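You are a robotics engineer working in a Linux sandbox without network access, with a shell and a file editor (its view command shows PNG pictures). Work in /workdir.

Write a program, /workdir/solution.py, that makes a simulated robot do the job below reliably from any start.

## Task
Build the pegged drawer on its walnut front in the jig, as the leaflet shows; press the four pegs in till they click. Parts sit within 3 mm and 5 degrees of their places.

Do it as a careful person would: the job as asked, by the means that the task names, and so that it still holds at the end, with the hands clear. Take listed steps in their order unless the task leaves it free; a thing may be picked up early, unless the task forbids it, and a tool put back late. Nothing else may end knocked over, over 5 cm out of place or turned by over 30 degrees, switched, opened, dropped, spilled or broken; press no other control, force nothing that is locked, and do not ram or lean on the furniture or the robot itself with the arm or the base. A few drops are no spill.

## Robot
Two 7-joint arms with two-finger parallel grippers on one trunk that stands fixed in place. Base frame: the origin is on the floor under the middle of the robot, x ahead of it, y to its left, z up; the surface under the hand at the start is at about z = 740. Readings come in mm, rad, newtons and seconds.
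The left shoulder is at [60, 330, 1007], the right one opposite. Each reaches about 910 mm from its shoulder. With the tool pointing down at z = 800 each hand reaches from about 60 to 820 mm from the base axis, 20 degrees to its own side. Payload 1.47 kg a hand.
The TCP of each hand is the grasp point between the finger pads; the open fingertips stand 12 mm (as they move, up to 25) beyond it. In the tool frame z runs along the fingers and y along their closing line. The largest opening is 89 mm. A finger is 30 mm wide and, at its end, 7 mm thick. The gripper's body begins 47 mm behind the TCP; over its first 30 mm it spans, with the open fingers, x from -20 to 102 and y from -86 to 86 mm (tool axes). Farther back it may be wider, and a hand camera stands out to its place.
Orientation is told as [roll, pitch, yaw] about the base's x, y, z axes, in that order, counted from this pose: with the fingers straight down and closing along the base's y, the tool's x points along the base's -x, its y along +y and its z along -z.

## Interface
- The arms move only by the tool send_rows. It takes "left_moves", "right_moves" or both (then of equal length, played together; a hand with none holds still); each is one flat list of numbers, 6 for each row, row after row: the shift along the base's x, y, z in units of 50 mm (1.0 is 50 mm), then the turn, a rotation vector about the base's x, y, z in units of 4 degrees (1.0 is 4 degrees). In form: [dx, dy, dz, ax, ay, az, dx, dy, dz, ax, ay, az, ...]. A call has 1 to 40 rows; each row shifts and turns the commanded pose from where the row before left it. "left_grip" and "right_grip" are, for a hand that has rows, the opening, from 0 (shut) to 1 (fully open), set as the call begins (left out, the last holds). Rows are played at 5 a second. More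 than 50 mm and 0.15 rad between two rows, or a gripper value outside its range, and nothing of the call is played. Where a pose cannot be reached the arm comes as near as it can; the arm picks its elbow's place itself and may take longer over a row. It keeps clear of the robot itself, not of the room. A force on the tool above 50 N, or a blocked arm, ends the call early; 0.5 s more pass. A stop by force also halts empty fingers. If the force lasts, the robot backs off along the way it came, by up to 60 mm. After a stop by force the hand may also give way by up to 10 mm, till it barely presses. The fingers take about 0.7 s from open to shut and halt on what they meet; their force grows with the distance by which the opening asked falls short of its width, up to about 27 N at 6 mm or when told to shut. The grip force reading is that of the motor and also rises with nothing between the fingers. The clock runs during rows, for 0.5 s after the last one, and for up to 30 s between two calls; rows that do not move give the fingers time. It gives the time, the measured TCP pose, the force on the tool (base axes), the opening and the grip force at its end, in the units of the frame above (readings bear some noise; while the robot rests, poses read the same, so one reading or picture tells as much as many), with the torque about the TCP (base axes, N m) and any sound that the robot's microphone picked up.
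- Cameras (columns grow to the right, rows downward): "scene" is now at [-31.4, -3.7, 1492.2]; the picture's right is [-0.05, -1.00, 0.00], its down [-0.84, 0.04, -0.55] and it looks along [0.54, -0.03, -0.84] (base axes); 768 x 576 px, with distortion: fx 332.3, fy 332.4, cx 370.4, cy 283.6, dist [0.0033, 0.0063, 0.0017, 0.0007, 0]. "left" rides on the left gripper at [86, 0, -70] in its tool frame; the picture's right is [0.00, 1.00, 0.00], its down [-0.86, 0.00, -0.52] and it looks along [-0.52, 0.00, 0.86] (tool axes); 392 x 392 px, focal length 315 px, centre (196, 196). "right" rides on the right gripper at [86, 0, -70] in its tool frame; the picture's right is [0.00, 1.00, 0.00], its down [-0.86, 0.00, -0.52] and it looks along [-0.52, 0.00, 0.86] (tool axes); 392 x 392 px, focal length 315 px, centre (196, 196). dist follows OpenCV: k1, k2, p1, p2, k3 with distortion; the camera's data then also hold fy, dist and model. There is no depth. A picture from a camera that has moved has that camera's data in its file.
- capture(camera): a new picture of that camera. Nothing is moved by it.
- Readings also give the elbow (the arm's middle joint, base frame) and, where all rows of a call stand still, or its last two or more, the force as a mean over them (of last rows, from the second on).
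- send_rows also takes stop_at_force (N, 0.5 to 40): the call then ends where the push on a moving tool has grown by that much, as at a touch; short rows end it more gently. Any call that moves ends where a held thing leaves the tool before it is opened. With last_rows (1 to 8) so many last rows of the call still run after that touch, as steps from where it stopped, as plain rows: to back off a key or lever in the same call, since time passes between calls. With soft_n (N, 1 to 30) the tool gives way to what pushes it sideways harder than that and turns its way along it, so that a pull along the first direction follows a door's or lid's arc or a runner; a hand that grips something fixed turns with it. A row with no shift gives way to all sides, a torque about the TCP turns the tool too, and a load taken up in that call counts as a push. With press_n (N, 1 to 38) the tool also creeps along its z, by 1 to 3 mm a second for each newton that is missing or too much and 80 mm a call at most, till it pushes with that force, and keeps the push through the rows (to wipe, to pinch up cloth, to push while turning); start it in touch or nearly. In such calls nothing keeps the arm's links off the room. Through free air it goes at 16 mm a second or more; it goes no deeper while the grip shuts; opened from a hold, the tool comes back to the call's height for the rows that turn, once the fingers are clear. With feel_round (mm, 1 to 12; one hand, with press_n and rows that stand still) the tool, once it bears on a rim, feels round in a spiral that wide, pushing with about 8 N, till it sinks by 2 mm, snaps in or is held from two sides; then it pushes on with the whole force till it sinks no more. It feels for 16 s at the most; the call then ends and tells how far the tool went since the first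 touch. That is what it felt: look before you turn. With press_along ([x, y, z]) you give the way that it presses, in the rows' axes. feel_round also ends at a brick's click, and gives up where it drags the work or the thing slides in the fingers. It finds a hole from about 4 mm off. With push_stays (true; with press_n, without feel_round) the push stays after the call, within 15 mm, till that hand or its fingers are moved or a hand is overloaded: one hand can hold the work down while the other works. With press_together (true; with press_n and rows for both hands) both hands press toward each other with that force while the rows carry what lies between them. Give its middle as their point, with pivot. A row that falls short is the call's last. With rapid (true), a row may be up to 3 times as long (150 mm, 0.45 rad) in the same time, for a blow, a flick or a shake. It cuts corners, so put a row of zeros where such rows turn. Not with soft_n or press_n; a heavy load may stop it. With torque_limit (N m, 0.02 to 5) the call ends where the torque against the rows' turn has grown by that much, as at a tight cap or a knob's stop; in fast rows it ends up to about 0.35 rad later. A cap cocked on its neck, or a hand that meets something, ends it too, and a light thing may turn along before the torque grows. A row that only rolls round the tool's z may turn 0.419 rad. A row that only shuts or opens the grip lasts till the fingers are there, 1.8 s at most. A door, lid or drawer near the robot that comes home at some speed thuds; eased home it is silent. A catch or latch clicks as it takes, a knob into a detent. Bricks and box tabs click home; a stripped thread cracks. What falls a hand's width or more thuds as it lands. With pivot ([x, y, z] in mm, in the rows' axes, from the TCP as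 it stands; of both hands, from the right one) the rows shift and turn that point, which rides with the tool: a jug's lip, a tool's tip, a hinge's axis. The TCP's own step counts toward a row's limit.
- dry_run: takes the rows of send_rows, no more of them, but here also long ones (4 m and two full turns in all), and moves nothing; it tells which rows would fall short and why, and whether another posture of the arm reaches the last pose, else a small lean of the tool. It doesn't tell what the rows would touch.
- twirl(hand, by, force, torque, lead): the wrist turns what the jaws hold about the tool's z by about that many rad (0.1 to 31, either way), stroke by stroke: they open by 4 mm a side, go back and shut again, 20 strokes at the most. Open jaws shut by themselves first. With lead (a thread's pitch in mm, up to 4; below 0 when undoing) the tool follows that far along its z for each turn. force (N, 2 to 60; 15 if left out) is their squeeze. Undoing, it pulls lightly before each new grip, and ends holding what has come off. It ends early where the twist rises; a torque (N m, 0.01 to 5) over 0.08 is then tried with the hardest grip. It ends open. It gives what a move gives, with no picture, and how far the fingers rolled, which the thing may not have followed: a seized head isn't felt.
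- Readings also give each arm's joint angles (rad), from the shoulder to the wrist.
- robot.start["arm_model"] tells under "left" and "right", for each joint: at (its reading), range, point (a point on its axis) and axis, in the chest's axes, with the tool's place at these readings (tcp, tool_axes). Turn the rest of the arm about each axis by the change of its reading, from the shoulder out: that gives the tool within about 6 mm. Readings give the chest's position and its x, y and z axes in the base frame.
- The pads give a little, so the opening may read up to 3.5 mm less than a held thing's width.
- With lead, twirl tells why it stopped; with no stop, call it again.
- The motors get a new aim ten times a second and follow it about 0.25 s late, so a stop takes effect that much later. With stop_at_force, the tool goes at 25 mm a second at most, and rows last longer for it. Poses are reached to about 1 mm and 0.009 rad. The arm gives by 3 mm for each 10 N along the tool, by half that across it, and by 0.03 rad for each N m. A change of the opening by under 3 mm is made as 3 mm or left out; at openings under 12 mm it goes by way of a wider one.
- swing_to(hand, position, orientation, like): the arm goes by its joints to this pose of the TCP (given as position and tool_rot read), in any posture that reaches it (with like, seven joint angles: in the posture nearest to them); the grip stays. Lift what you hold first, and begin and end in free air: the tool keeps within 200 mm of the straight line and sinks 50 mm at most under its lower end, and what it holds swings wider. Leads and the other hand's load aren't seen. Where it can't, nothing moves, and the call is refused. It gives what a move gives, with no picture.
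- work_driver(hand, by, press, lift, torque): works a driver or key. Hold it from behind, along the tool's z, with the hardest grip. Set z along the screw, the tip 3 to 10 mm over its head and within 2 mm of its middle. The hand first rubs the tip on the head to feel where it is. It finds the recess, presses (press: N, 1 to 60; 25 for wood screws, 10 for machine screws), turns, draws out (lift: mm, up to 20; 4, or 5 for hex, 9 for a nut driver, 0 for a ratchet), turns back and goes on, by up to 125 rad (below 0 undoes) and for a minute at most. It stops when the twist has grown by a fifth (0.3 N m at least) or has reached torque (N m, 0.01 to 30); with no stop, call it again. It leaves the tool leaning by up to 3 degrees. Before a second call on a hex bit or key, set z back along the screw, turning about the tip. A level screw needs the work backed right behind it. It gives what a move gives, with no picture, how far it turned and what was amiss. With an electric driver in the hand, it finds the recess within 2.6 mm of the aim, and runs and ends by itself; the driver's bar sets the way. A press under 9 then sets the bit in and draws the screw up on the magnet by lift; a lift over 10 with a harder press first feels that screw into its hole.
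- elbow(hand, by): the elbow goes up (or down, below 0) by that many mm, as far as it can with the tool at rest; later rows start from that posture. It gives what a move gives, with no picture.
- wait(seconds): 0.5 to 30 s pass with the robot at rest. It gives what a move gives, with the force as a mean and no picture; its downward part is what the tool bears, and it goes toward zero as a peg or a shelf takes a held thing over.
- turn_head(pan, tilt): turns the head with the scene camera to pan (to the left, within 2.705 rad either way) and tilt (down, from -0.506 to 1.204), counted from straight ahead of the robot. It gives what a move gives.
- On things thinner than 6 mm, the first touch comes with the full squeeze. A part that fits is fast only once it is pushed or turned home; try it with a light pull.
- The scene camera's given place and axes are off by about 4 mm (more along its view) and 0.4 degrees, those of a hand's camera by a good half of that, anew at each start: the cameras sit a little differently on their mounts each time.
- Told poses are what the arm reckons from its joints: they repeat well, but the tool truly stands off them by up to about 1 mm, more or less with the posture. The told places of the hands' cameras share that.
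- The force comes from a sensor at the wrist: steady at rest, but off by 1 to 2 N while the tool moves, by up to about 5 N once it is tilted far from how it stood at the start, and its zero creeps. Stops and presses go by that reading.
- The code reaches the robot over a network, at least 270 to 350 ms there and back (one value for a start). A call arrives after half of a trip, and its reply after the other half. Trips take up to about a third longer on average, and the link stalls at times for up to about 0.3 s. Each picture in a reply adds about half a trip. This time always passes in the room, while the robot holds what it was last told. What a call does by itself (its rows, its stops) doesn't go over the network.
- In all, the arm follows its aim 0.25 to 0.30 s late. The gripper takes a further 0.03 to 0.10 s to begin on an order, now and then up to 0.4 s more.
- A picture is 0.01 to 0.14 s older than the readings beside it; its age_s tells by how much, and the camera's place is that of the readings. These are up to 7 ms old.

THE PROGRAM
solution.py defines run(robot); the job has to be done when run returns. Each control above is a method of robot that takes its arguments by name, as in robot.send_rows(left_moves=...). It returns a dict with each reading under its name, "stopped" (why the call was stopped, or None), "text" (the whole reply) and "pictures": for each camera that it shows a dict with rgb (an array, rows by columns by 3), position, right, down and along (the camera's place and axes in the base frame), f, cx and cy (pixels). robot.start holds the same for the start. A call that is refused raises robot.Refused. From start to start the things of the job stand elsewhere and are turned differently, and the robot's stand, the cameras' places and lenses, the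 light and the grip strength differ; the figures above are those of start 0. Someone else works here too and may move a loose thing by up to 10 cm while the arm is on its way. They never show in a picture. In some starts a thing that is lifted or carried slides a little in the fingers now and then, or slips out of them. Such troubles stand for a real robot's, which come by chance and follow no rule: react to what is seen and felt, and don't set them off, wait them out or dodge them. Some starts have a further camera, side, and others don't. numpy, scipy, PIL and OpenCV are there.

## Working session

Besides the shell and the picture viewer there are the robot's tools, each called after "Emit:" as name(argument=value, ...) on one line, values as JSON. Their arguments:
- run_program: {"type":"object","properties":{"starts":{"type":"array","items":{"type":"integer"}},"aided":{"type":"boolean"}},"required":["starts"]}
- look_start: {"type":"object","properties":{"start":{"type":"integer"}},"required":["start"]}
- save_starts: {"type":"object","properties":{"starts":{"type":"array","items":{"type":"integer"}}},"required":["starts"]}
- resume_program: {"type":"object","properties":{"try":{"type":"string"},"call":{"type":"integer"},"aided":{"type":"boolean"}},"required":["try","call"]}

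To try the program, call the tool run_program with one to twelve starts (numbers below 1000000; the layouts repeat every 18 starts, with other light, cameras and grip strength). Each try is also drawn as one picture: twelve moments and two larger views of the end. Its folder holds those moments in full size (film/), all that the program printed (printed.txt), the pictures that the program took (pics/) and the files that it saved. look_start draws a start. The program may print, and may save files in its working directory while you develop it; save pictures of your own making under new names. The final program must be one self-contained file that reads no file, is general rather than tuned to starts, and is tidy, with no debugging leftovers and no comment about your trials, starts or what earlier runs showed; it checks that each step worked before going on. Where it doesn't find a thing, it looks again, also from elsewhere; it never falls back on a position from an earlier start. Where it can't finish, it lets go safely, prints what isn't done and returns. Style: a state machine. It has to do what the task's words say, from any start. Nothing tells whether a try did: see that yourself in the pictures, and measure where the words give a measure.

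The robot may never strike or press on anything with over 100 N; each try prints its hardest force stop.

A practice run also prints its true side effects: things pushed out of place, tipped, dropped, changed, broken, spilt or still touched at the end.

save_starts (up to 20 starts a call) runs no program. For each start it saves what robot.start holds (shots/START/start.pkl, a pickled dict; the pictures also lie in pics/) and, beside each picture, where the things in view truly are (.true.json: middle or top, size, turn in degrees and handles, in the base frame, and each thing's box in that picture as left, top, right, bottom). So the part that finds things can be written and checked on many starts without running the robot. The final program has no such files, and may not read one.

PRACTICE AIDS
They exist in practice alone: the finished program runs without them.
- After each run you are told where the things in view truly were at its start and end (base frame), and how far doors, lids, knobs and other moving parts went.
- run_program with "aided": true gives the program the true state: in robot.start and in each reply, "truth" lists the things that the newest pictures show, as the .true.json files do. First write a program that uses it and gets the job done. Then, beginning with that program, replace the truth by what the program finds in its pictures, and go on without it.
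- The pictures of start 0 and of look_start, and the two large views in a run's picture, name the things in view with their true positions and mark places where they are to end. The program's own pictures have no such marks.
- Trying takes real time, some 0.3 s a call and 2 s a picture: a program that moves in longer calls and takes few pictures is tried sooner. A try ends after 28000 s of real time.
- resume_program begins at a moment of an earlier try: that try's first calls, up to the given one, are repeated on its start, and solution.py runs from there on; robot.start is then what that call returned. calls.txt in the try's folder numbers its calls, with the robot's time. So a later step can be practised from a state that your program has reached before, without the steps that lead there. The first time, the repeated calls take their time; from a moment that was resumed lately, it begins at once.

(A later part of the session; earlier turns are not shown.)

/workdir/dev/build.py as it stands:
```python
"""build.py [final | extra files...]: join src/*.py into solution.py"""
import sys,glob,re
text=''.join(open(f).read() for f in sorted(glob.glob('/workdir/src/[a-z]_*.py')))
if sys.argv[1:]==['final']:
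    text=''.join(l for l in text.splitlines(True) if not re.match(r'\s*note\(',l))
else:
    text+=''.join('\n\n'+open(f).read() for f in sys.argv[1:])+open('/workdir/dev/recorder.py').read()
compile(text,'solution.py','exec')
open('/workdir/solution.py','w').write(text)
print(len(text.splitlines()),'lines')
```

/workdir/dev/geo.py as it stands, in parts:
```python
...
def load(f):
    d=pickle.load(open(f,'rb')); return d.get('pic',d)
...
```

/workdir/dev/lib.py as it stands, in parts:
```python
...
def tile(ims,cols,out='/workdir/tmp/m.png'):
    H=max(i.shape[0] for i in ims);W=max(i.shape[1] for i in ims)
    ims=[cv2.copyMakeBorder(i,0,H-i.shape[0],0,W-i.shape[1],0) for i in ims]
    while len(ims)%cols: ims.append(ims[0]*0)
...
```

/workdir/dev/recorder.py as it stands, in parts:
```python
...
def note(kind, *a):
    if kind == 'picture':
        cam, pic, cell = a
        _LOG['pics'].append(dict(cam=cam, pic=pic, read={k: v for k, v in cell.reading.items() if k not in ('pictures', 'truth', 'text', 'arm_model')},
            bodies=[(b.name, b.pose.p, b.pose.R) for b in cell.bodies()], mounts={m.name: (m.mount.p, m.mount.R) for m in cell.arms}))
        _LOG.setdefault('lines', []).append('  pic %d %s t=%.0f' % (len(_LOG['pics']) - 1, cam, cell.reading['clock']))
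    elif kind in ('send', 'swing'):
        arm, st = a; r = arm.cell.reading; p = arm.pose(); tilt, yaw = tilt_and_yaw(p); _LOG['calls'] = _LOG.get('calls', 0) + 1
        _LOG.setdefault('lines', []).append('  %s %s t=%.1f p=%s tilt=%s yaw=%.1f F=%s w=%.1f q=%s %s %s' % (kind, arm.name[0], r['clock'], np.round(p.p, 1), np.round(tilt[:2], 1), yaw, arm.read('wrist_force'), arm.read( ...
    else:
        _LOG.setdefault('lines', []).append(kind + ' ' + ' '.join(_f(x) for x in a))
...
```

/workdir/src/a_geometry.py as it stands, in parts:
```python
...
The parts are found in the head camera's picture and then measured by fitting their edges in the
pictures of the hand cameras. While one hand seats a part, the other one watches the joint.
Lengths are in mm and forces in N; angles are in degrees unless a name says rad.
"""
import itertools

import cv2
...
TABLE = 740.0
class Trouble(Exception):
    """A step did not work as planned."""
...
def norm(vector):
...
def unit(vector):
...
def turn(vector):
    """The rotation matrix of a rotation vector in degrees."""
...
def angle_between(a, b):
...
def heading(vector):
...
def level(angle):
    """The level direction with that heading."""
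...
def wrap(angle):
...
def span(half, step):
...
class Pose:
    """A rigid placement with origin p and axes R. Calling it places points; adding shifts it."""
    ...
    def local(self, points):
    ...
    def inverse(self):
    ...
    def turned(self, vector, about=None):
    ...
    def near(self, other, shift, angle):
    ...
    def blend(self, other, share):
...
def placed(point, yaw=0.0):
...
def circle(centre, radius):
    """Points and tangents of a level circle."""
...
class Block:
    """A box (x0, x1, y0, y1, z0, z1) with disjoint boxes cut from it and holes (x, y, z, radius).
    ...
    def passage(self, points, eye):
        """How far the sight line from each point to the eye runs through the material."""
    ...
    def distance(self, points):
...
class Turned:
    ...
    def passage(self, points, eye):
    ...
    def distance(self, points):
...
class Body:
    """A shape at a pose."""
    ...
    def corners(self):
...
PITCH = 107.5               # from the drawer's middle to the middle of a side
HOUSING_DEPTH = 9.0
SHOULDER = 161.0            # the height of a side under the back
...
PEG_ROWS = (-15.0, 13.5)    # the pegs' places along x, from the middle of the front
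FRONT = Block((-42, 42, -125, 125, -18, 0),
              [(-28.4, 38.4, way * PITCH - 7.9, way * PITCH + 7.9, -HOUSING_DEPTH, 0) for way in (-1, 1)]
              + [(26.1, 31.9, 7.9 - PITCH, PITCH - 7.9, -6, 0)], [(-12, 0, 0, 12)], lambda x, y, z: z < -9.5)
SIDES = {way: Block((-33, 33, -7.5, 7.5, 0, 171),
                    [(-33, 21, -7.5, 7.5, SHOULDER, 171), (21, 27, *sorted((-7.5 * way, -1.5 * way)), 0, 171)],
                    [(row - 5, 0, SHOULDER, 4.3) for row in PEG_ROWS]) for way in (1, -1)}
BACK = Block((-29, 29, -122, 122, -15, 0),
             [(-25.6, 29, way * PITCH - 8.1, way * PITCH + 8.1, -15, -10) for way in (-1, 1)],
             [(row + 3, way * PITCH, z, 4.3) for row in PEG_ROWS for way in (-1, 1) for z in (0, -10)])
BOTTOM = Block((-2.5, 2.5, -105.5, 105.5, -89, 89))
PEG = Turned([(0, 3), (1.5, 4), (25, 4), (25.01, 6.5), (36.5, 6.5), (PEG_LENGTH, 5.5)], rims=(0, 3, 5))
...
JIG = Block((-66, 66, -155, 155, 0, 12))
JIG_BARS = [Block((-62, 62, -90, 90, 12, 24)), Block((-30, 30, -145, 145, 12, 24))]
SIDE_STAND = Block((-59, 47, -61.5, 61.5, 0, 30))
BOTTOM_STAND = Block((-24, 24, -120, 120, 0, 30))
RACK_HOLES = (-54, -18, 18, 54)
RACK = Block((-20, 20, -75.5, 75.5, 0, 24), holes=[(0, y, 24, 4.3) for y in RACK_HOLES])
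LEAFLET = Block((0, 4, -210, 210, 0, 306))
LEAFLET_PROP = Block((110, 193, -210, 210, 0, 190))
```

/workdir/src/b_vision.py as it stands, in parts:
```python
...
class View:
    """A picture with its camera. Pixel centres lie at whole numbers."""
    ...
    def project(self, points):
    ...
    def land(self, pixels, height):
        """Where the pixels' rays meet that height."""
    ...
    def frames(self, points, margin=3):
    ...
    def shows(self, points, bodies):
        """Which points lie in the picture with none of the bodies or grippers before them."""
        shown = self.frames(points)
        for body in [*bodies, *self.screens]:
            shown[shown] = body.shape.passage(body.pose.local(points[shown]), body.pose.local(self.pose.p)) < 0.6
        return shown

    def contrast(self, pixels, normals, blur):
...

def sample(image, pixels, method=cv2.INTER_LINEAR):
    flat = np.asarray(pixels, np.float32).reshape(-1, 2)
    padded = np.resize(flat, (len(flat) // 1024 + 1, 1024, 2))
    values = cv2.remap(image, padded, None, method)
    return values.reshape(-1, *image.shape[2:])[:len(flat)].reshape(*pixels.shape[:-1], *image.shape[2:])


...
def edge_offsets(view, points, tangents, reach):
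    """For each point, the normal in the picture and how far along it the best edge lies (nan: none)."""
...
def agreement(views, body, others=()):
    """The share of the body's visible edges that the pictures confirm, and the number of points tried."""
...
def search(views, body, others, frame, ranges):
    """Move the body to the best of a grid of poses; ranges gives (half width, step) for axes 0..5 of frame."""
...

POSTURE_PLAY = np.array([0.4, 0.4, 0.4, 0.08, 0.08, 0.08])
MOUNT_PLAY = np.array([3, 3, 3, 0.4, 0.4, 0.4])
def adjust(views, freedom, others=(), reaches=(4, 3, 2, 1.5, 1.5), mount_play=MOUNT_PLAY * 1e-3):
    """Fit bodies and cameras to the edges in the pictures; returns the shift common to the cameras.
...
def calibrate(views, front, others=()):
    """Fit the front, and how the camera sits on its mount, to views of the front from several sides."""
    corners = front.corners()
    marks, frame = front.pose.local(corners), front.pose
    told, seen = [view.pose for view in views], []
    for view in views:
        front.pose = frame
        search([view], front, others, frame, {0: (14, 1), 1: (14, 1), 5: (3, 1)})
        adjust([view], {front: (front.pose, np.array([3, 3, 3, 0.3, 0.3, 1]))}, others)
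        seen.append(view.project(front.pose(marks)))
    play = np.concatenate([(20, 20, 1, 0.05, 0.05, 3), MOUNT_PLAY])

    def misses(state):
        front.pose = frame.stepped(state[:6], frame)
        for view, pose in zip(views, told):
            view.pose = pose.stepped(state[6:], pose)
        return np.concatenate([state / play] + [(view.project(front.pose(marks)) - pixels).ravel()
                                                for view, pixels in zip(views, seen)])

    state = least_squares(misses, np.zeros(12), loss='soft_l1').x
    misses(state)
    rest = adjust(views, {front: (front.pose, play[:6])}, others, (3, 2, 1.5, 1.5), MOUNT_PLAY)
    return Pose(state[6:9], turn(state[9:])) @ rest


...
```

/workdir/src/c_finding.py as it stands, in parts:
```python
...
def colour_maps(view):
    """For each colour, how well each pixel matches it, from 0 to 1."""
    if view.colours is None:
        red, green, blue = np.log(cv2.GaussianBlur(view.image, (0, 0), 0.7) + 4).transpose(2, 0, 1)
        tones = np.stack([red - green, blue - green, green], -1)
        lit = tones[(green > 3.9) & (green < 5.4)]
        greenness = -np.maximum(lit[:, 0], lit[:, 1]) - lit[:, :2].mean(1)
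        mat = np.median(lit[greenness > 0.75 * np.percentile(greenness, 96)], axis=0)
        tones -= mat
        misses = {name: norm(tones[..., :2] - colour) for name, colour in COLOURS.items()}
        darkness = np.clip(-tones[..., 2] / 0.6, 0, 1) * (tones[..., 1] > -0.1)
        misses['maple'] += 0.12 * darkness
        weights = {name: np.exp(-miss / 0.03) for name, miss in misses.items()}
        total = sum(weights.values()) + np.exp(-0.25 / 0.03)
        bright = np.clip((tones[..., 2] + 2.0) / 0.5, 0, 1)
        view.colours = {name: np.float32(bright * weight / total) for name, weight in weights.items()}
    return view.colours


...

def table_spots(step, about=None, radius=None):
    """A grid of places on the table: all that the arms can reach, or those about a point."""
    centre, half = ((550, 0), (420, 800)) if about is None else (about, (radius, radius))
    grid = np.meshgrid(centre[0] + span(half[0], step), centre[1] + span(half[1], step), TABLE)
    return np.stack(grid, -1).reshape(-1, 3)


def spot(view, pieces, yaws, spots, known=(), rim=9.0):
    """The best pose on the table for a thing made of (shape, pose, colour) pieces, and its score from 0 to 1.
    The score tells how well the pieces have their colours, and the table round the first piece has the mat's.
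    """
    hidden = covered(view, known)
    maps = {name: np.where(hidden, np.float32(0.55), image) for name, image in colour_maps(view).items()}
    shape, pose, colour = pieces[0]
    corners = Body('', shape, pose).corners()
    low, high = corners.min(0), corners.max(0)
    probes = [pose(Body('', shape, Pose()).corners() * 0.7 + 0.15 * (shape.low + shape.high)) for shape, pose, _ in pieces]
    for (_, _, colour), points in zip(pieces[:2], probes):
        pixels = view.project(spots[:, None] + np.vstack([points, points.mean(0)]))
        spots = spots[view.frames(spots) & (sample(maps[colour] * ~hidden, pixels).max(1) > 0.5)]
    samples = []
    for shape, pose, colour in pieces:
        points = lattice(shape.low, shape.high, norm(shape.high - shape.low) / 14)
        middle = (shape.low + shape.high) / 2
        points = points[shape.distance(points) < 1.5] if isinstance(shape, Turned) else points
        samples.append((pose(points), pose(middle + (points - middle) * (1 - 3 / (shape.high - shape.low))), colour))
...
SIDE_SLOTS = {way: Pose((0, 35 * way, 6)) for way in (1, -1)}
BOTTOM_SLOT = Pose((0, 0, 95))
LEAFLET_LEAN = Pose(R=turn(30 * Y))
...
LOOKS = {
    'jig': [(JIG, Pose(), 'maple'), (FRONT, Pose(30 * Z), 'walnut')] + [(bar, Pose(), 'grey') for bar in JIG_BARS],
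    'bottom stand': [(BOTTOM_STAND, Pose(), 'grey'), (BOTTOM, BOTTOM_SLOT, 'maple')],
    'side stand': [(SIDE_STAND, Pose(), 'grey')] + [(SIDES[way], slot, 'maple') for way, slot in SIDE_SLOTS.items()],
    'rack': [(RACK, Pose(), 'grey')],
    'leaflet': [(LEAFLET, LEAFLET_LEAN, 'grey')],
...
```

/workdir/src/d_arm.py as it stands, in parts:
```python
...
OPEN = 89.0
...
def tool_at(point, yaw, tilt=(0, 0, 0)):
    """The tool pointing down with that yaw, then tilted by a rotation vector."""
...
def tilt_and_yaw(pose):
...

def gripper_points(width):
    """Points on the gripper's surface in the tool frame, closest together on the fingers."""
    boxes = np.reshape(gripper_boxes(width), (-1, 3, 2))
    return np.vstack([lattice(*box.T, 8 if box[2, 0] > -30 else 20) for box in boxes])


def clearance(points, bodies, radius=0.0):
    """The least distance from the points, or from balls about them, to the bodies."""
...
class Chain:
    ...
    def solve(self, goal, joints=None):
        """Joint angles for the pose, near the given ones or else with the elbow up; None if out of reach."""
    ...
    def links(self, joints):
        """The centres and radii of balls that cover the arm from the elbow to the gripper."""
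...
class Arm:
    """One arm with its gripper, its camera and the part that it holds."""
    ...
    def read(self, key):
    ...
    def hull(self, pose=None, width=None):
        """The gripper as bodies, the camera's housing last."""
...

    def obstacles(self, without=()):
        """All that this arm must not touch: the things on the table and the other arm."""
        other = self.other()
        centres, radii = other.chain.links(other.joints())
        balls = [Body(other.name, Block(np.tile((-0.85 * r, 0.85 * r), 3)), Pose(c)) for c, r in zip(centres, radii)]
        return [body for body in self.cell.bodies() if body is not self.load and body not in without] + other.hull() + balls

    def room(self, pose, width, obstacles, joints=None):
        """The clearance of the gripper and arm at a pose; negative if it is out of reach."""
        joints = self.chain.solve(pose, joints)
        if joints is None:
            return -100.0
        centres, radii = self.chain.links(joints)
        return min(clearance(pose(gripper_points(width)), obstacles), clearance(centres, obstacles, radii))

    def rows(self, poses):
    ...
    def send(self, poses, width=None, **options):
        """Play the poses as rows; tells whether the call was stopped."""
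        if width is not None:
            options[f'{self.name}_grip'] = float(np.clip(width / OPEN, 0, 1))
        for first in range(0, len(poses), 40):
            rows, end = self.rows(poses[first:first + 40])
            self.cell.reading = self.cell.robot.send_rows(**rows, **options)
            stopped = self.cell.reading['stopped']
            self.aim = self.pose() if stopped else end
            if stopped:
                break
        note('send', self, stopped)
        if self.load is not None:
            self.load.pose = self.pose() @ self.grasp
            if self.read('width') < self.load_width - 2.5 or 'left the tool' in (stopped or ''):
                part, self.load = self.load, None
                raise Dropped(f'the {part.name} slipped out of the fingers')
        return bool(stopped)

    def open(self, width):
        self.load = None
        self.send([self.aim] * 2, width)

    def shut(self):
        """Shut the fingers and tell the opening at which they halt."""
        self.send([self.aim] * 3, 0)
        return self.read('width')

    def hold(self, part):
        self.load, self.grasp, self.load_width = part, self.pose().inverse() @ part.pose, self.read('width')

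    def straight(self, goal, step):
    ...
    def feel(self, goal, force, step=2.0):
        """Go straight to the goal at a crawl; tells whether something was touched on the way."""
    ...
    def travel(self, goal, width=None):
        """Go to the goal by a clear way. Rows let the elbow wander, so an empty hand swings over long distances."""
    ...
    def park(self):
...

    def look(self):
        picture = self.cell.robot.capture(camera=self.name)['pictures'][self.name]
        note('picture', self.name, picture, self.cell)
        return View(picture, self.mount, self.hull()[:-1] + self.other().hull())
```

View /workdir/tmp/m.png

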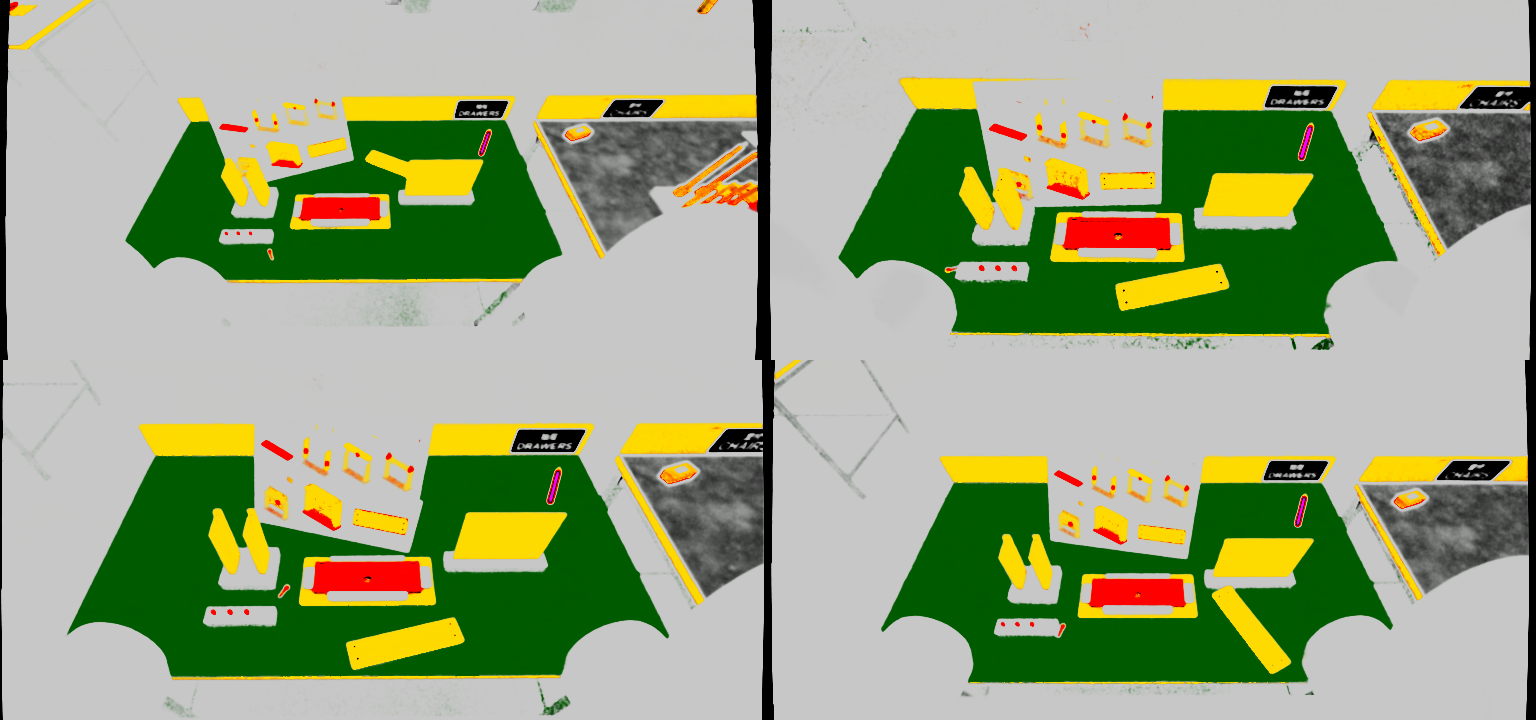

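```bash
cd /workdir && python3 - <<'EOF'
s=open('src/c_finding.py').read()
s=s.replace('''        total = sum(weights.values())''','''        weights['walnut'] *= cv2.dilate(np.uint8(misses['red'] < 0.45), np.ones((9, 9))) == 0
        total = sum(weights.values())''')
s=s.replace('''def table_spots(step, about=None, radius=None):
    """A grid of places on the table: all that the arms can reach, or those about a point."""
    centre, half = ((550, 0), (420, 800)) if about is None else (about, (radius, radius))
    grid = np.meshgrid(centre[0] + span(half[0], step), centre[1] + span(half[1], step), TABLE)
    return np.stack(grid, -1).reshape(-1, 3)
''','''def table_extent(view):
    """The least and the greatest x and y of the mat."""
    mat = cv2.morphologyEx(np.uint8(colour_maps(view)['mat'] > 0.9), cv2.MORPH_OPEN, np.ones((5, 5)))
    _, labels, stats, _ = cv2.connectedComponentsWithStats(mat)
    rows, columns = np.nonzero(labels == 1 + stats[1:, cv2.CC_STAT_AREA].argmax())
    return np.percentile(view.land(np.stack([columns, rows], 1), TABLE)[:, :2], (0.05, 99.95), axis=0)


def grid(low, high, step):
    """Places on the table between two corners."""
    return np.stack(np.meshgrid(*(np.arange(a, b, step) for a, b in zip(low[:2], high[:2])), TABLE), -1).reshape(-1, 3)
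''')
s=s.replace("""    'rack': [(RACK, Pose(), 'grey')],""","""    'rack': [(RACK, Pose(), 'grey')] + [(PEG, slot, 'walnut') for slot in RACK_SLOTS],""")
s=s.replace("BOTTOM_SLOT =","RACK_SLOTS = [Pose((0, y, 4)) for y in RACK_HOLES]\nBOTTOM_SLOT =")
s=s.replace("zip(pieces[:2], probes)","zip(pieces[:1], probes)")
open('src/c_finding.py','w').write(s)

s=open('src/b_vision.py').read()
s=s.replace('''        shown = self.frames(points)
        for body in [*bodies, *self.screens]:
            shown[shown] = body.shape.passage(body.pose.local(points[shown]), body.pose.local(self.pose.p)) < 0.6
        return shown
''','''        shown = self.frames(points)
        shown[shown] = in_sight(points[shown], self.pose.p, [*bodies, *self.screens])
        return shown
''')
s=s.replace('''def sample(image''','''def in_sight(points, eye, bodies):
    """Which points have none of the bodies between them and the eye."""
    free = np.ones(len(points), bool)
    if len(points):
        centre = points.mean(0)
        line, spread = np.linspace(centre, eye, 12), norm(points - centre).max() + norm(eye - centre) / 22
        for body in bodies:
            if body.distance(line).min() < spread:
                free[free] = body.shape.passage(body.pose.local(points[free]), body.pose.local(eye)) < 0.6
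    return free


def sample(image''')
s=s.replace("search([view], front, others, frame, {0: (14, 1), 1: (14, 1), 5: (3, 1)})\n        adjust([view], {front: (front.pose, np.array([3, 3, 3, 0.3, 0.3, 1]))}, others)\n",
"search([view], front, others, frame, {0: (25, 1.5), 1: (25, 1.5), 5: (3, 1.5)})\n        search([view], front, others, front.pose, {0: (4, 0.8), 1: (4, 0.8), 2: (6, 1.5), 5: (1.5, 0.5)})\n        adjust([view], {front: (front.pose, np.array([3, 3, 3, 0.3, 0.3, 1]))}, others, (3, 2, 1.5))\n")
s=s.replace("POSTURE_PLAY = np.array([0.4, 0.4, 0.4, 0.08, 0.08, 0.08])","POSTURE_PLAY = np.array([0.5, 0.5, 0.5, 0.1, 0.1, 0.1])")
open('src/b_vision.py','w').write(s)

s=open('src/d_arm.py').read()
a=s.index("    def obstacles(self"); b=s.index("    def room(self")
s=s[:a]+'''    def bodies(self, pose=None, width=None):
        """The gripper and the arm as bodies, as they stand or as they would stand at a pose."""
        joints = self.joints() if pose is None else self.chain.solve(pose)
        centres, radii = self.chain.links(joints)
        upper = np.linspace(self.chain.shoulder, centres[0], 5)
        balls = zip([*centres, *upper], [*radii, *[75] * 5])
        return self.hull(pose, width) + [Body(self.name, Block(np.tile((-0.85 * r, 0.85 * r), 3)), Pose(c)) for c, r in balls]

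    def obstacles(self):
        """All that this arm must not touch: the things on the table and the other arm."""
        return [body for body in self.cell.bodies() if body is not self.load] + self.other().bodies()

'''+s[b:]
s=s.replace('''        return min(clearance(pose(gripper_points(width)), obstacles), clearance(centres, obstacles, radii))
''','''        return min(clearance(pose(gripper_points(width)), obstacles), clearance(centres, obstacles, radii) + 10)
''')
s=s.replace('''def gripper_points(width):
    """Points on the gripper's surface in the tool frame, closest together on the fingers."""
''','''@functools.lru_cache
def gripper_points(width):
    """Points on the gripper's surface in the tool frame, closest together on the fingers."""
''')
s=s.replace('''    def look(self):''','''    def viewpoint(self, target, distance, cost, avoid=(), marks=None):
        """The tool pose of least cost(pose, direction to the camera) from which the camera sees the target.

        It keeps clear of the bodies in avoid too, and has at least half of the marks in sight.
        """
        obstacles = self.obstacles() + list(avoid)
        marks = np.array([target] if marks is None else marks)
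        tilts = [np.zeros(3)] + [size * level(way) for size in (15, 30, 45, 60) for way in range(0, 360, 30)]
        options = []
        for tilt, yaw, farther in itertools.product(tilts, range(0, 360, 20), (1, 1.2, 1.5)):
            pose = tool_at((0, 0, 0), yaw, tilt)
            pose = pose + target - (pose @ self.camera)(np.array((0, -0.1, 1)) * distance * farther)
            spare = self.chain.spare(pose)
            if spare > 12:
                eye = pose(self.camera.p)
                options.append((cost(pose, unit(eye - target)) + norm(tilt) / 45 + 4 * (farther - 1) + 20 / spare, pose, eye))
        for _, pose, eye in sorted(options, key=lambda option: option[0])[:600]:
            if in_sight(marks, eye, obstacles).mean() >= 0.5 and self.room(pose, OPEN, obstacles) > 20:
                return pose
        raise Trouble(f'the {self.name} hand cannot get a view')

    def look(self):''')
s=s.replace("self.hull()[:-1] + self.other().hull())","self.hull()[:-1] + self.other().bodies())")
s=s.replace('''    def open(self, width):''','''    def carrying(self, pose, key):
        """The tool pose that gives the load this pose. A turn too small for the arm is left out, and key is put right."""
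        goal = pose @ self.grasp.inverse()
        if goal.near(self.pose(), np.inf, 0.4):
            return self.pose() + (pose(key) - self.load.pose(key))
        return goal

    def open(self, width):''')
s=s.replace('''        self.load, self.grasp, self.load_width = part, self.pose().inverse() @ part.pose, self.read('width')
''','''        self.load, self.grasp = part, self.pose().inverse() @ part.pose
''')
s=s.replace('''        self.send([self.aim] * 3, 0)
        return self.read('width')''','''        self.send([self.aim] * 3, 0)
        self.load_width = self.read('width')
        return self.load_width''')
open('src/d_arm.py','w').write(s)
s=open('src/a_geometry.py').read()
s=s.replace("import itertools\n","import enum\nimport functools\nimport itertools\n")
open('src/a_geometry.py','w').write(s)
EOF
cat > src/e_cell.py <<'EOF'


# ---------------------------------------------------------------- what is on the table

# How far a body may be off along and about its axes, by how it is supported.
FIXED = np.array([0.01, 0.01, 0.01, 0.001, 0.001, 0.001])
LYING = np.array([3, 3, 0.7, 0.2, 0.2, 2])
STANDING = np.array([1, 1, 0.5, 1, 0.6, 0.7])
HELD = np.array([3, 1, 3, 0.4, 2.5, 0.4])


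def from_direction(wanted):
    """A viewpoint cost that prefers the camera in that direction from its target."""
    return lambda pose, direction: angle_between(direction, wanted) / 15


def raised_direction(azimuth, elevation):
    return turn(azimuth * Z) @ turn(-elevation * Y) @ X


class Cell:
    """The robot and what is known of the things before it. A body whose pose is None has not been found."""

    def __init__(self, robot):
        self.robot, self.reading = robot, robot.start
        self.arms = [Arm(self, 'left'), Arm(self, 'right')]
        self.head_mount = self.extent = None
        self.table = Body('table', Block((-500, 1500, -1200, 1200, TABLE - 100, TABLE)), Pose())
        self.columns = [Body('arm base', Block((-85, 85, -85, 85, -270, 0)), Pose(arm.chain.shoulder)) for arm in self.arms]
        self.front = Body('front', FRONT)
        self.sides = {way: Body(f'{name} side', SIDES[way]) for way, name in ((1, 'left'), (-1, 'right'))}
        self.back, self.bottom = Body('back', BACK), Body('bottom', BOTTOM)
        self.pegs = [Body('peg', PEG) for _ in range(4)]
        self.side_stand, self.bottom_stand = Body('side stand', SIDE_STAND), Body('bottom stand', BOTTOM_STAND)
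        self.rack, self.leaflet = Body('rack', RACK), Body('leaflet', LEAFLET)
        self.pencil = Body('pencil', Block((-95, 95, -8, 8, 0, 10)))

    def parts(self):
        return [*self.sides.values(), self.back, self.bottom, *self.pegs]

    def bodies(self):
        bodies = [self.table, *self.columns, self.front, self.side_stand, self.bottom_stand, self.rack, self.leaflet, *self.parts()]
        if self.front.pose:
            bodies += [Body('jig', shape, self.front.pose @ Pose(-30 * Z)) for shape in (JIG, *JIG_BARS)]
        if self.leaflet.pose:
            bodies.append(Body('prop', LEAFLET_PROP, self.leaflet.pose @ LEAFLET_LEAN.inverse()))
        return [body for body in bodies if body.pose]

    def things(self, but=()):
        """The bodies that stand on the table."""
        return [body for body in self.bodies() if body is not self.table and body not in but]

    def nearest_arms(self, point):
        return sorted(self.arms, key=lambda arm: norm(point - arm.chain.shoulder))

    def head_view(self, pan=0.0, tilt=0.98):
        """A picture of the head camera, with both arms out of its way."""
        for arm in self.arms:
            arm.park()
        if norm(np.subtract(self.reading['head pan, tilt'], (pan, tilt))) > 0.02:
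            self.reading = self.robot.turn_head(pan=pan, tilt=tilt)
        picture = self.robot.capture(camera='scene')['pictures']['scene']
        note('picture', 'scene', picture, self)
        return View(picture, self.head_mount, [body for arm in self.arms for body in arm.bodies()])

    def hand_view(self, target, distance, direction, arm=None, marks=None):
        """A picture of the target from about that direction, by the given or else the nearer hand."""
        for arm in [arm] if arm else self.nearest_arms(target):
            if norm((arm.other().pose().p - target)[:2]) < 350:
                arm.other().park()
            try:
                pose = arm.viewpoint(target, distance, from_direction(direction), marks=marks)
            except Trouble:
                continue
            arm.travel(pose, OPEN)
            return arm.look()
        raise Trouble('neither hand can get a view')

    def refit(self, views, body, slack, yaw_slack=4.0, play=LYING):
        """Fit a body that has at most shifted and turned on its support; tells how well the pictures agree."""
        others = self.things()
        step = max(norm(view.pose.p - body.middle()) for view in views) / 250
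        yaw_step = np.degrees(step / norm(body.shape.high - body.shape.low)[()] * 2.5)
        centre = body.middle()
        search(views, body, others, Pose(centre), {0: (slack, step), 1: (slack, step), 5: (yaw_slack, yaw_step)})
        foot = np.append(body.middle()[:2], body.corners()[:, 2].min())
        adjust(views, {body: (Pose(foot, self.front.pose.R), play)}, others, (3, 2, 1.5, 1.5))
        share, count = agreement(views, body, others)
        note('refit', body.name, body.pose, share, count)
        return share if count >= 15 else 0.0

    def refit_stand(self, views, stand, slack):
        """Fit a fixture again, with the parts that stand in it, if the pictures show enough of it."""
        before = stand.pose
        riders = [(part, before.inverse() @ part.pose) for part in self.parts()
                  if part.pose and part.pose.R[2, 2] > 0.95 and stand.distance(part.pose((0, 0, part.shape.low[2] + 5))) < 0]
        if self.refit(views, stand, slack) < 0.45:
            stand.pose = before
        for part, place in riders:
            part.pose = stand.pose @ place

    def survey(self):
        """Find the jig, the stands with their parts, the rack and the leaflet."""
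        found = {}
        for pan, tilt in ((0, 0.98), (0.4, 1.05), (-0.4, 1.05)):
            view = self.head_view(pan, tilt)
            self.extent = table_extent(view) if self.extent is None else self.extent
            for name in ('jig', 'bottom stand', 'side stand', 'rack', 'leaflet'):
                if name not in found:
                    known = [Body(other, shape, pose @ place) for other, pose in found.items() for shape, place, _ in LOOKS[other]]
                    yaws, step = (span(30, 6), 12) if name == 'leaflet' else (span(15, 5), 5)
                    pose, score = spot(view, LOOKS[name], yaws, grid(*self.extent, step), known)
                    note('spot', name, pose, score)
                    if score > 0.6:
                        found[name] = pose
            if len(found) == 5:
                break
        missing = {'jig', 'bottom stand', 'side stand', 'rack'} - set(found)
        if missing:
            raise Trouble(f'cannot find the {" or the ".join(sorted(missing))}')
        self.front.pose = found['jig'] @ Pose(30 * Z)
        self.side_stand.pose, self.bottom_stand.pose, self.rack.pose = found['side stand'], found['bottom stand'], found['rack']
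        self.bottom.pose = self.bottom_stand.pose @ BOTTOM_SLOT
        for way, side in self.sides.items():
            side.pose = self.side_stand.pose @ SIDE_SLOTS[way]
        if 'leaflet' in found:
            self.leaflet.pose = found['leaflet'] @ LEAFLET_LEAN
            self.refit([view], self.leaflet, 70, 10)
        self.refit([view], self.front, 10)

    def calibrate(self):
        """Measure the front with each hand from several sides; that also shows how the three cameras sit."""
        rough, poses = self.front.pose, []
        for arm in self.arms:
            views, azimuth = [], heading(rough.p - arm.chain.shoulder)
            for yaw in azimuth + arm.way * np.array([50, 140, 220, 300]):
                def cost(pose, direction):
                    return abs(wrap(tilt_and_yaw(pose)[1] - yaw)) / 20 + max(0, angle_between(direction, Z) - 40) / 10
                arm.travel(arm.viewpoint(self.front.pose.p, 250, cost), OPEN)
                views.append(arm.look())
            arm.mount = arm.mount @ calibrate(views, self.front, self.things([self.front]))
            share, _ = agreement(views, self.front, self.things())
            note('calibrated', arm.name, self.front.pose, arm.mount, share)
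            if share < 0.65:
                arm.mount, self.front.pose = Pose(), rough
                raise Trouble(f'the {arm.name} camera does not show the front clearly')
            poses.append(self.front.pose)
            arm.park()
        middle = poses[0].blend(poses[1], 0.5)
        self.front.pose = placed(middle.p, heading(middle.R[:, 0]))
        self.head_mount = None
        view = self.head_view()
        told = view.pose
        view.pose = view.pose + (self.front.pose.p - rough.p) * (1, 1, 0)
        adjust([view], {self.front: (self.front.pose, FIXED)}, self.things(), mount_play=MOUNT_PLAY)
        self.head_mount = told.inverse() @ view.pose
        self.extent = table_extent(view)
        for stand in (self.side_stand, self.bottom_stand, self.rack, self.leaflet):
            if stand.pose:
                self.refit_stand([view], stand, 25)

    def measure(self, arm, partners, watcher=None, slipped=False):
        """Fit the held part and the parts that it is to join, in the pictures of its hand and of the watching one."""
        part, tool, others = arm.load, arm.pose(), self.things()
        views = [arm.look()] + ([watcher.look()] if watcher else [])
        freedom = {body: (body.pose, FIXED if body is self.front else STANDING * 0.6) for body in partners}
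        grip = tool @ Pose(15 * Z)
        if slipped:
            adjust(views, freedom, others, (4, 3, 2))
            upright = Pose(grip.p, np.array([unit(np.cross(tool.R[:, 1], Z)), tool.R[:, 1], Z]).T)
            upright.R[:, 2] = np.cross(upright.R[:, 0], upright.R[:, 1])
            size = norm(part.shape.high - part.shape.low)
            search(views, part, others, upright, {0: (5, 1), 2: (min(24, size / 4), 1), 4: (900 / size + 2, 90 / size)})
        adjust(views, {part: (grip, HELD), **freedom}, others, (3, 2, 1.5, 1.5))
        share, count = agreement(views, part, others)
        note('measure', part.name, part.pose, share, count, 'in hand moved', (tool @ arm.grasp).inverse() @ part.pose)
        arm.hold(part)
        return share
EOF
sed -i '/self.pencil = /d' src/e_cell.py
cat > src/f_job.py <<'EOF'


# ---------------------------------------------------------------- fitting the parts

def grip_at(point, depth, yaw, lean):
    """The tool in a part's frame: the pads at that depth hold the point, and it leans about the closing line."""
    pose = tool_at((0, 0, 0), yaw, lean * level(yaw + 90))
    return pose + (point - pose(depth * Z))


DITHER = [(0, 0), (0, 0), (0, 0), (1, 1), (-1, -1), (-1, 1), (1, -1), (2, 0), (-2, 0), (0, 2), (0, -2), (0, 0)]


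class Fitting:
    """The work of putting one part in its place."""

    opening = thickness = lift = None   # of the fingers before the grip; between them in it; out of its stand
    hover = 30                          # how far over its place the part is first held

    def __init__(self, cell, part):
        self.cell, self.part = cell, part
        self.arm = self.watcher = self.grip = None

    def plan(self, grips, places):
        """Choose the hand and the grip, from (cost, grip) pairs, that can take the part and bring it to the places."""
        obstacles = [body for body in self.cell.things([self.part])] + [Body('table', self.cell.table.shape, Pose(-8 * Z))]
        options = []
        for (cost, grip), arm in itertools.product(grips, self.cell.arms):
            poses = [pose @ grip for pose in (self.part.pose, self.part.pose + self.lift * Z, *places)]
            spare = min(map(arm.chain.spare, poses))
            if spare > 12:
                options.append((cost + 30 / spare, arm, grip, poses))
        best = None
        for cost, arm, grip, poses in sorted(options, key=lambda option: option[0]):
            if best and cost > best[0]:
                break
            room = min(arm.room(pose, self.opening, obstacles) for pose in [poses[0] @ Pose(-25 * Z), *poses])
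            if room > 1.5:
                twist = max(abs(arm.chain.solve(pose)[6]) for pose in poses)
                cost += 4 / room + 2 * max(0, twist - 2.4)
                best = (cost, arm, grip) if not best or cost < best[0] else best
        if best:
            _, self.arm, self.grip = best
            note('plan', self.part.name, self.arm.name, best[0], self.grip)
        return bool(best)

    def watch(self, point, direction, place, distance=190):
        """Put the other hand where its camera sees the point while the part is brought to place."""
        other = self.arm.other()
        ahead = [body for height in (0, self.hover) for body in self.arm.bodies((place + height * Z) @ self.grip, self.opening)]
        marks = point + 12 * np.vstack([np.eye(3), -np.eye(3)[:2]]) + 3 * Z
        try:
            pose = other.viewpoint(point, distance, direction, ahead, marks)
            if not other.pose().near(pose, 3, 2):
                other.travel(pose, OPEN)
            self.watcher = other
        except Trouble as trouble:
            note('no watcher', trouble)
            other.park()
            self.watcher = None

    def take(self):
        """Grip the part as planned, after a last look at it from just above, and lift it."""
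        arm, part = self.arm, self.part
        approach = self.grip @ Pose(-self.approach * Z)
        arm.travel(part.pose @ approach, self.opening)
        before = part.pose
        if self.confirm([arm.look()]) < 0.5 or not part.pose.near(before, 8, 12):
            raise Trouble(f'the {part.name} is not where it was')
        goal = part.pose @ self.grip
        arm.line(part.pose @ approach)
        if arm.feel(goal, 6, 4) and not arm.pose().near(goal, 2.5, 2):
            raise Trouble(f'the fingers met something above the {part.name}')
        if abs(arm.shut() - self.thickness + 0.3) > 2:
            raise Trouble(f'the fingers missed the {part.name}')
        tool = arm.pose()
        part.pose = tool @ Pose((goal.local(tool.p) * (-1, 0, -1))) @ self.grip.inverse()
        arm.hold(part)
        arm.line(tool + self.lift * Z, 8)

    def measure(self, slipped=False):
        share = self.cell.measure(self.arm, self.partners(), self.watcher, slipped)
        if share < 0.45 and not slipped:
            share = self.cell.measure(self.arm, self.partners(), self.watcher, True)
        if share < 0.45:
            raise Trouble(f'cannot see how the {self.part.name} sits in the fingers')

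    def bring(self, pose, key):
        """Carry the part over the pose given by the function, see how it hangs, and come down to just above."""
        self.arm.travel((pose() + self.hover * Z) @ self.grip)
        self.measure(slipped=True)
        self.arm.line(self.arm.carrying(pose() + 4 * Z, key), 8)
        self.measure()

    def enter(self, pose, key, depth, dither=(0.3, 0.3)):
        """Lower the key point by depth below the pose where it meets the rim; if it catches, lift, aim anew and retry."""
        arm = self.arm
        for offset in DITHER:
            shift = self.cell.front.pose.R @ np.append(np.multiply(offset, dither), 0)
            for _ in range(2):
                arm.line(arm.carrying(pose() + shift + 3 * Z, key), 4)
            goal = arm.carrying(pose() + shift + -depth * Z, key)
            touched = arm.feel(goal, 2.5, 2.5)
            self.measure()
            miss = self.part.pose(key) - pose()(key)
            note('enter', self.part.name, touched, miss)
            if miss[2] < -0.5 * depth:
                return
            arm.line(arm.pose() + 3 * Z)
        raise Trouble(f'the {self.part.name} does not go in')

    def let_go(self):
        arm = self.arm
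        arm.open(self.opening)
        arm.line(arm.pose() @ Pose(-self.approach * Z), 10)


class SideFitting(Fitting):
    opening, thickness, lift, approach = 36, 15, 55, 55

    def __init__(self, cell, way):
        super().__init__(cell, cell.sides[way])
        self.way = way

    def place(self):
        return self.cell.front.pose @ Pose((5, self.way * PITCH, -HOUSING_DEPTH))

    def partners(self):
        return [self.cell.front]

    def confirm(self, views):
        return self.cell.refit(views, self.part, 3, 1, STANDING)

    def find(self):
        cell = self.cell
        view = cell.hand_view(self.part.pose(110 * Z), 270, raised_direction(180, 55))
        cell.refit_stand([view], cell.side_stand, 12)
        if self.confirm([view]) < 0.5:
            raise Trouble(f'the {self.part.name} is not in its stand')

    def prepare(self):
        grips = [(abs(lean) / 20, grip_at((0, 0, SHOULDER - 25), 10, yaw, lean)) for yaw in (0, 180) for lean in span(40, 10)]
        if not self.plan(grips, [self.place(), self.place() + (HOUSING_DEPTH + self.hover) * Z]):
            raise Trouble(f'neither hand can bring the {self.part.name} to its place')
        across = self.arm.other().way * self.cell.front.pose.R[:, 1]
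        self.watch(self.place()(HOUSING_DEPTH * Z), from_direction(unit(across - 0.7 * X + 0.9 * Z)), self.place())

    def seat(self):
        def rim():
            return self.place() + HOUSING_DEPTH * Z
        self.bring(rim, np.zeros(3))
        self.enter(rim, np.zeros(3), 5)
        self.arm.feel(self.arm.carrying(self.place() + -2 * Z, np.zeros(3)), 3)
        self.let_go()

    def check(self):
        views = [arm.look() for arm in (self.arm, self.watcher) if arm]
        self.part.pose = self.place()
        share = self.cell.refit(views, self.part, 1, 0, STANDING)
        return share > 0.5 and self.part.pose.near(self.place(), 2, 2.5)


class BackFitting(Fitting):
    opening, thickness, lift, approach = 76, 58, 30, 45

    def __init__(self, cell):
        super().__init__(cell, cell.back)

    def shoulder(self, way):
        """The point of a side that the middle of the back's housing comes to rest on."""
        return self.cell.sides[way].pose((-8, 0, SHOULDER))

    def place(self):
        left, right = self.shoulder(1), self.shoulder(-1)
        return placed((left + right) / 2 + 10 * Z, heading(left - right) - 90)

    def partners(self):
        return [self.cell.front, *self.cell.sides.values()]

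    def confirm(self, views):
        return self.cell.refit(views, self.part, 4, 2)

    def find(self):
        cell, back = self.cell, self.part
        back.pose = None
        pose, score = spot(cell.head_view(), LOOKS['back'], np.arange(0, 180, 4), grid(*cell.extent, 5), cell.things())
        note('spot back', pose, score)
        if score < 0.6:
            raise Trouble('cannot find the back')
        back.pose = pose @ Pose(15 * Z)
        view = cell.hand_view(back.middle(), 290, Z, marks=back.corners())
        cell.refit([view], back, 20, 6)
        fits = []
        for pose in (back.pose, back.pose.turned(180 * Z)):
            back.pose = pose
            cell.refit([view], back, 1, 0)
            rings = [circle(hole[:3], hole[3]) for hole in BACK.holes if hole[2] == 0]
            points, tangents = (np.vstack(piece) for piece in zip(*rings))
            offsets = edge_offsets(view, back.pose(points), tangents @ back.pose.R.T, 1.5)[1]
            fits.append((np.mean(abs(offsets) < 1), back.pose))
        note('back holes', [fit[0] for fit in fits])
        share, back.pose = max(fits, key=lambda fit: fit[0])
        if share < 0.35:
            raise Trouble('cannot see the holes of the back')

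    def prepare(self):
        grips = [(abs(lean) / 15 + abs(along) / 10, grip_at((0, along, -7), 14, yaw, lean))
                 for yaw in (90, -90) for lean in span(40, 10) for along in span(40, 10)]
        if not self.plan(grips, [self.place(), self.place() + (5 + self.hover) * Z]):
            raise Trouble('neither hand can bring the back to its place')
        self.watch_end(self.arm.other().way)

    def watch_end(self, way):
        self.watch(self.shoulder(way), from_direction(raised_direction(180 - 25 * self.arm.other().way, 25)), self.place())

    def seat(self):
        arm, first = self.arm, self.arm.other().way
        short = -1.5 * self.cell.front.pose.R[:, 0]

        def key(way):
            return np.array([0, way * PITCH, -15])

        def entry(way, roll):
            pose = self.place().turned(self.cell.front.pose.R @ (-first * roll, 0, 0))
            return pose + (self.shoulder(way) + short - pose(key(way)))

        self.bring(lambda: entry(first, 2.0), key(first))
        self.enter(lambda: entry(first, 2.0), key(first), 3.5, (0, 0.3))
        self.watch_end(-first)
        for offset in DITHER:
            shift = 0.3 * offset[1] * self.cell.front.pose.R[:, 1]
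            for _ in range(2):
                arm.line(arm.carrying(entry(-first, 1.7) + shift + 2.5 * Z, key(-first)), 3)
            touched = arm.feel(arm.carrying(entry(-first, 0) + shift + -3.8 * Z, key(-first)), 2.5, 2.5)
            self.measure()
            miss = self.part.pose(key(-first)) - self.shoulder(-first)
            note('second end', touched, miss, self.part.pose(key(first)) - self.shoulder(first))
            if miss[2] < -2:
                break
        else:
            raise Trouble('the back does not go onto the second side')
        arm.line(arm.carrying(self.place() + 1.2 * Z, np.zeros(3)), 2)
        arm.feel(arm.carrying(self.place() + -1.5 * Z, np.zeros(3)), 2.5)
        self.measure()
        self.let_go()

    def check(self):
        views = [arm.look() for arm in (self.arm, self.watcher) if arm]
        cell = self.cell
        adjust(views, {body: (body.pose, FIXED if body is cell.front else STANDING) for body in [self.part, *self.partners()]}, cell.things())
        note('back off by', self.place().inverse() @ self.part.pose, agreement(views, self.part, cell.things()))
        return agreement(views, self.part, cell.things())[0] > 0.5 and self.part.pose.near(self.place(), 2, 1)


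class PegFitting(Fitting):
    opening, thickness, lift, approach = 26, 13, 40, 30
    hover = 20

    def __init__(self, cell, way, row):
        super().__init__(cell, None)
        self.way, self.row = way, row

    def mouth(self):
        return self.cell.back.pose @ Pose((self.row + 3, self.way * PITCH, 0))

    def partners(self):
        return [self.cell.front, *self.cell.sides.values(), self.cell.back]

    def confirm(self, views):
        return self.cell.refit(views, self.part, 2, 0, np.array([1, 1, 0.4, 1, 1, 0.01]))

    def find(self):
        cell = self.cell
        view = cell.hand_view(cell.rack.pose(30 * Z), 200, raised_direction(180, 60))
        cell.refit_stand([view], cell.rack, 12)
        loose = [peg for peg in cell.pegs if not peg.pose or cell.back.distance(peg.pose.p) > 30]
        for peg in loose:
            peg.pose = None
        for slot in RACK_SLOTS:
            pose = cell.rack.pose @ slot
            if sample(colour_maps(view)['walnut'], view.project(pose(np.outer((32, 35, 38), Z)))).mean() > 0.6:
                loose.pop().pose = pose
        standing = [peg for peg in cell.pegs if peg.pose and cell.rack.distance(peg.pose.p) < 1]
        if not standing:
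            raise Trouble('no peg in the rack')
        self.part = max(standing, key=lambda peg: self.way * peg.pose.p[1])

    def prepare(self):
        grips = [(abs(lean) / 15, grip_at((0, 0, 32), 18, yaw, lean)) for yaw in range(0, 360, 30) for lean in span(30, 15)]
        if not self.plan(grips, [self.mouth() + -12 * Z, self.mouth() + self.hover * Z]):
            raise Trouble('neither hand can bring the peg to its place')
        closing = (self.mouth() @ self.grip).R[:, 1]

        def cost(pose, direction):
            return abs(angle_between(direction, Z) - 60) / 15 + abs(abs(wrap(2 * (heading(direction) - heading(closing)))) / 2 - 55) / 25
        self.watch(self.mouth().p, cost, self.mouth(), 170)

    def seat(self):
        arm = self.arm
        self.bring(self.mouth, np.zeros(3))
        self.enter(self.mouth, np.zeros(3), 6)
        arm.feel(arm.carrying(self.mouth() + -14 * Z, np.zeros(3)), 3)
        self.measure()
        self.let_go()
        arm.look()
        arm.send([arm.aim] * 3, 0)
        top = (self.mouth() + 45 * Z) @ self.grip
        arm.line(top)
        arm.feel(top + -80 * Z, 4, 3)
        for _ in range(20):
            arm.send([arm.aim + -1.2 * Z])
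            if arm.read('wrist_force')[2] > 42 or self.cell.reading.get('heard'):
                break
        arm.line(top)
        self.part.pose = self.mouth() + -25 * Z

    def check(self):
        views = [arm.look() for arm in (self.arm, self.watcher) if arm]
        self.cell.refit(views, self.part, 1, 0, np.array([1, 1, 2, 1, 1, 0.01]))
        note('peg off by', self.mouth().local(self.part.pose.p))
        return True


class BottomFitting(Fitting):
    opening, thickness, lift, approach = 26, 5, 45, 50

    def __init__(self, cell):
        super().__init__(cell, cell.bottom)

    def place(self):
        return self.cell.front.pose @ Pose((29, 0, 83))

    def slot(self, way):
        """The middle of a groove's mouth, as deep in as the bottom reaches."""
        return self.cell.sides[way].pose((24, -2 * way, 171))

    def rim(self):
        left, right = self.slot(1), self.slot(-1)
        return placed((left + right) / 2 + 89 * Z, heading(left - right) - 90)

    def partners(self):
        return [self.cell.front, *self.cell.sides.values(), self.cell.back]

    def confirm(self, views):
        return self.cell.refit(views, self.part, 3, 1, STANDING * (1, 1, 1, 0.3, 3, 1))

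    def find(self):
        cell = self.cell
        view = cell.hand_view(self.part.middle(), 320, raised_direction(180, 45))
        cell.refit_stand([view], cell.bottom_stand, 12)
        if self.confirm([view]) < 0.5:
            raise Trouble('the bottom is not in its stand')

    def prepare(self):
        grips = [(abs(lean) / 15 + abs(along) / 20, grip_at((0, along, 74), 10, yaw, lean))
                 for yaw in (90, -90) for lean in span(45, 7.5) for along in span(40, 20)]
        if not self.plan(grips, [self.rim() + (self.hover + 5) * Z, self.place() + 35 * Z]):
            raise Trouble('neither hand can bring the bottom to its place')
        way = self.arm.other().way
        self.watch(self.slot(way), from_direction(raised_direction(105 * way, 45)), self.rim())

    def seat(self):
        arm, first = self.arm, self.arm.other().way

        def key(way):
            return np.array([0, way * 105.5, -89])

        def entry():
            pose = self.rim().turned(self.cell.front.pose.R @ (-first * 2.0, 0, 0))
            return pose + (self.slot(first) - first * 1.0 * self.cell.front.pose.R[:, 1] - pose(key(first)))

        self.bring(entry, key(first))
        self.enter(entry, key(first), 5, (0.3, 0))
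        for offset in DITHER:
            shift = 0.3 * offset[0] * self.cell.front.pose.R[:, 0]
            touched = arm.feel(arm.carrying(self.rim() + shift + -10 * Z, key(-first)), 2.5, 2.5)
            self.measure()
            miss = self.part.pose(key(-first)) - self.slot(-first)
            note('second corner', touched, miss, self.part.pose(key(first)) - self.slot(first))
            if miss[2] < -7:
                break
            arm.line(arm.carrying(entry() + -5 * Z, key(first)), 3)
        else:
            raise Trouble('the bottom does not go into the second groove')
        arm.feel(arm.carrying(self.place() + 28 * Z, np.zeros(3)), 5, 4)
        self.measure()
        self.let_go()

    def check(self):
        views = [arm.look() for arm in (self.arm, self.watcher) if arm]
        self.part.pose = self.place()
        search(views, self.part, self.cell.things(), self.part.pose, {2: (30, 0.7)})
        self.cell.refit(views, self.part, 1, 0, STANDING)
        note('bottom off by', self.place().inverse() @ self.part.pose)
        return True


def run(robot):
    cell = Cell(robot)
    cell.survey()
    cell.calibrate()
    fittings = [SideFitting(cell, -1), SideFitting(cell, 1), BackFitting(cell),
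                *(PegFitting(cell, way, row) for row in PEG_ROWS for way in (-1, 1)), BottomFitting(cell)]
    try:
        for fitting in fittings:
            fitting.find()
            fitting.prepare()
            fitting.take()
            fitting.seat()
            note('checked', fitting.check())
    except Trouble as trouble:
        print('stopped:', trouble)
EOF
python3 dev/build.py
```

```text
1581 lines
```

Emit:
run_program(starts=[10], aided=true)

```text
start 10: the program crashed; ended at 11 s after 6 calls; force stops 0; side effects: none; picture: runs/014_start10/film.png
truly, at the start (base frame, mm): left maple side middle [465.0, 265.0, 832.0], turned -90.0 degrees; right maple side middle [465.0, 195.0, 831.0], turned -90.0 degrees; housed maple back middle [349.0, -430.0, 748.0], turned -127.0 degrees; sliding plywood bottom middle [478.0, -360.0, 835.0], turned -90.0 degrees; button peg middle [330.0, 284.0, 763.0], turned -90.0 degrees; button peg middle [330.0, 248.0, 763.0], turned -90.0 degrees; button peg middle [330.0, 212.0, 763.0], turned -90.0 degrees; button peg middle [330.0, 176.0, 763.0], turned -90.0 degrees; leaflet middle [694.0, 199.0, 873.0], turned -81.0 degrees; grooved drawer front middle [430.0, -50.0, 761.0], turned -90.0 degrees
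truly, at the end (base frame, mm): left maple side middle [465.0, 265.0, 832.0], turned -90.0 degrees; right maple side middle [465.0, 195.0, 831.0], turned -90.0 degrees; housed maple back middle [349.0, -430.0, 748.0], turned -127.0 degrees; sliding plywood bottom middle [478.0, -360.0, 835.0], turned -90.0 degrees; button peg middle [330.0, 284.0, 763.0], turned -90.0 degrees; button peg middle [330.0, 248.0, 763.0], turned -90.0 degrees; button peg middle [330.0, 212.0, 763.0], turned -90.0 degrees; button peg middle [330.0, 176.0, 763.0], turned -90.0 degrees
cpu 12 s, 1 pictures, 3 moves
Traceback (most recent call last):
  File "solution.py", line 1577, in run
    try: _run(robot)
         ~~~~^^^^^^^
  File "solution.py", line 1543, in run
    cell.calibrate()
    ~~~~~~~~~~~~~~^^
  File "solution.py", line 1103, in calibrate
    arm.travel(arm.viewpoint(self.front.pose.p, 250, cost), OPEN)
               ~~~~~~~~~~~~~^^^^^^^^^^^^^^^^^^^^^^^^^^^^^^
  File "solution.py", line 952, in viewpoint
    pose = pose + target - (pose @ self.camera)(np.array((0, -0.1, 1)) * distance * farther)
           ~~~~~~~~~~~~~~^~~~~~~~~~~~~~~~~~~~~~~~~~~~~~~~~~~~~~~~~~~~~~~~~~~~~~~~~~~~~~~~~~~
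TypeError: unsupported operand type(s) for -: 'Pose' and 'float'
```

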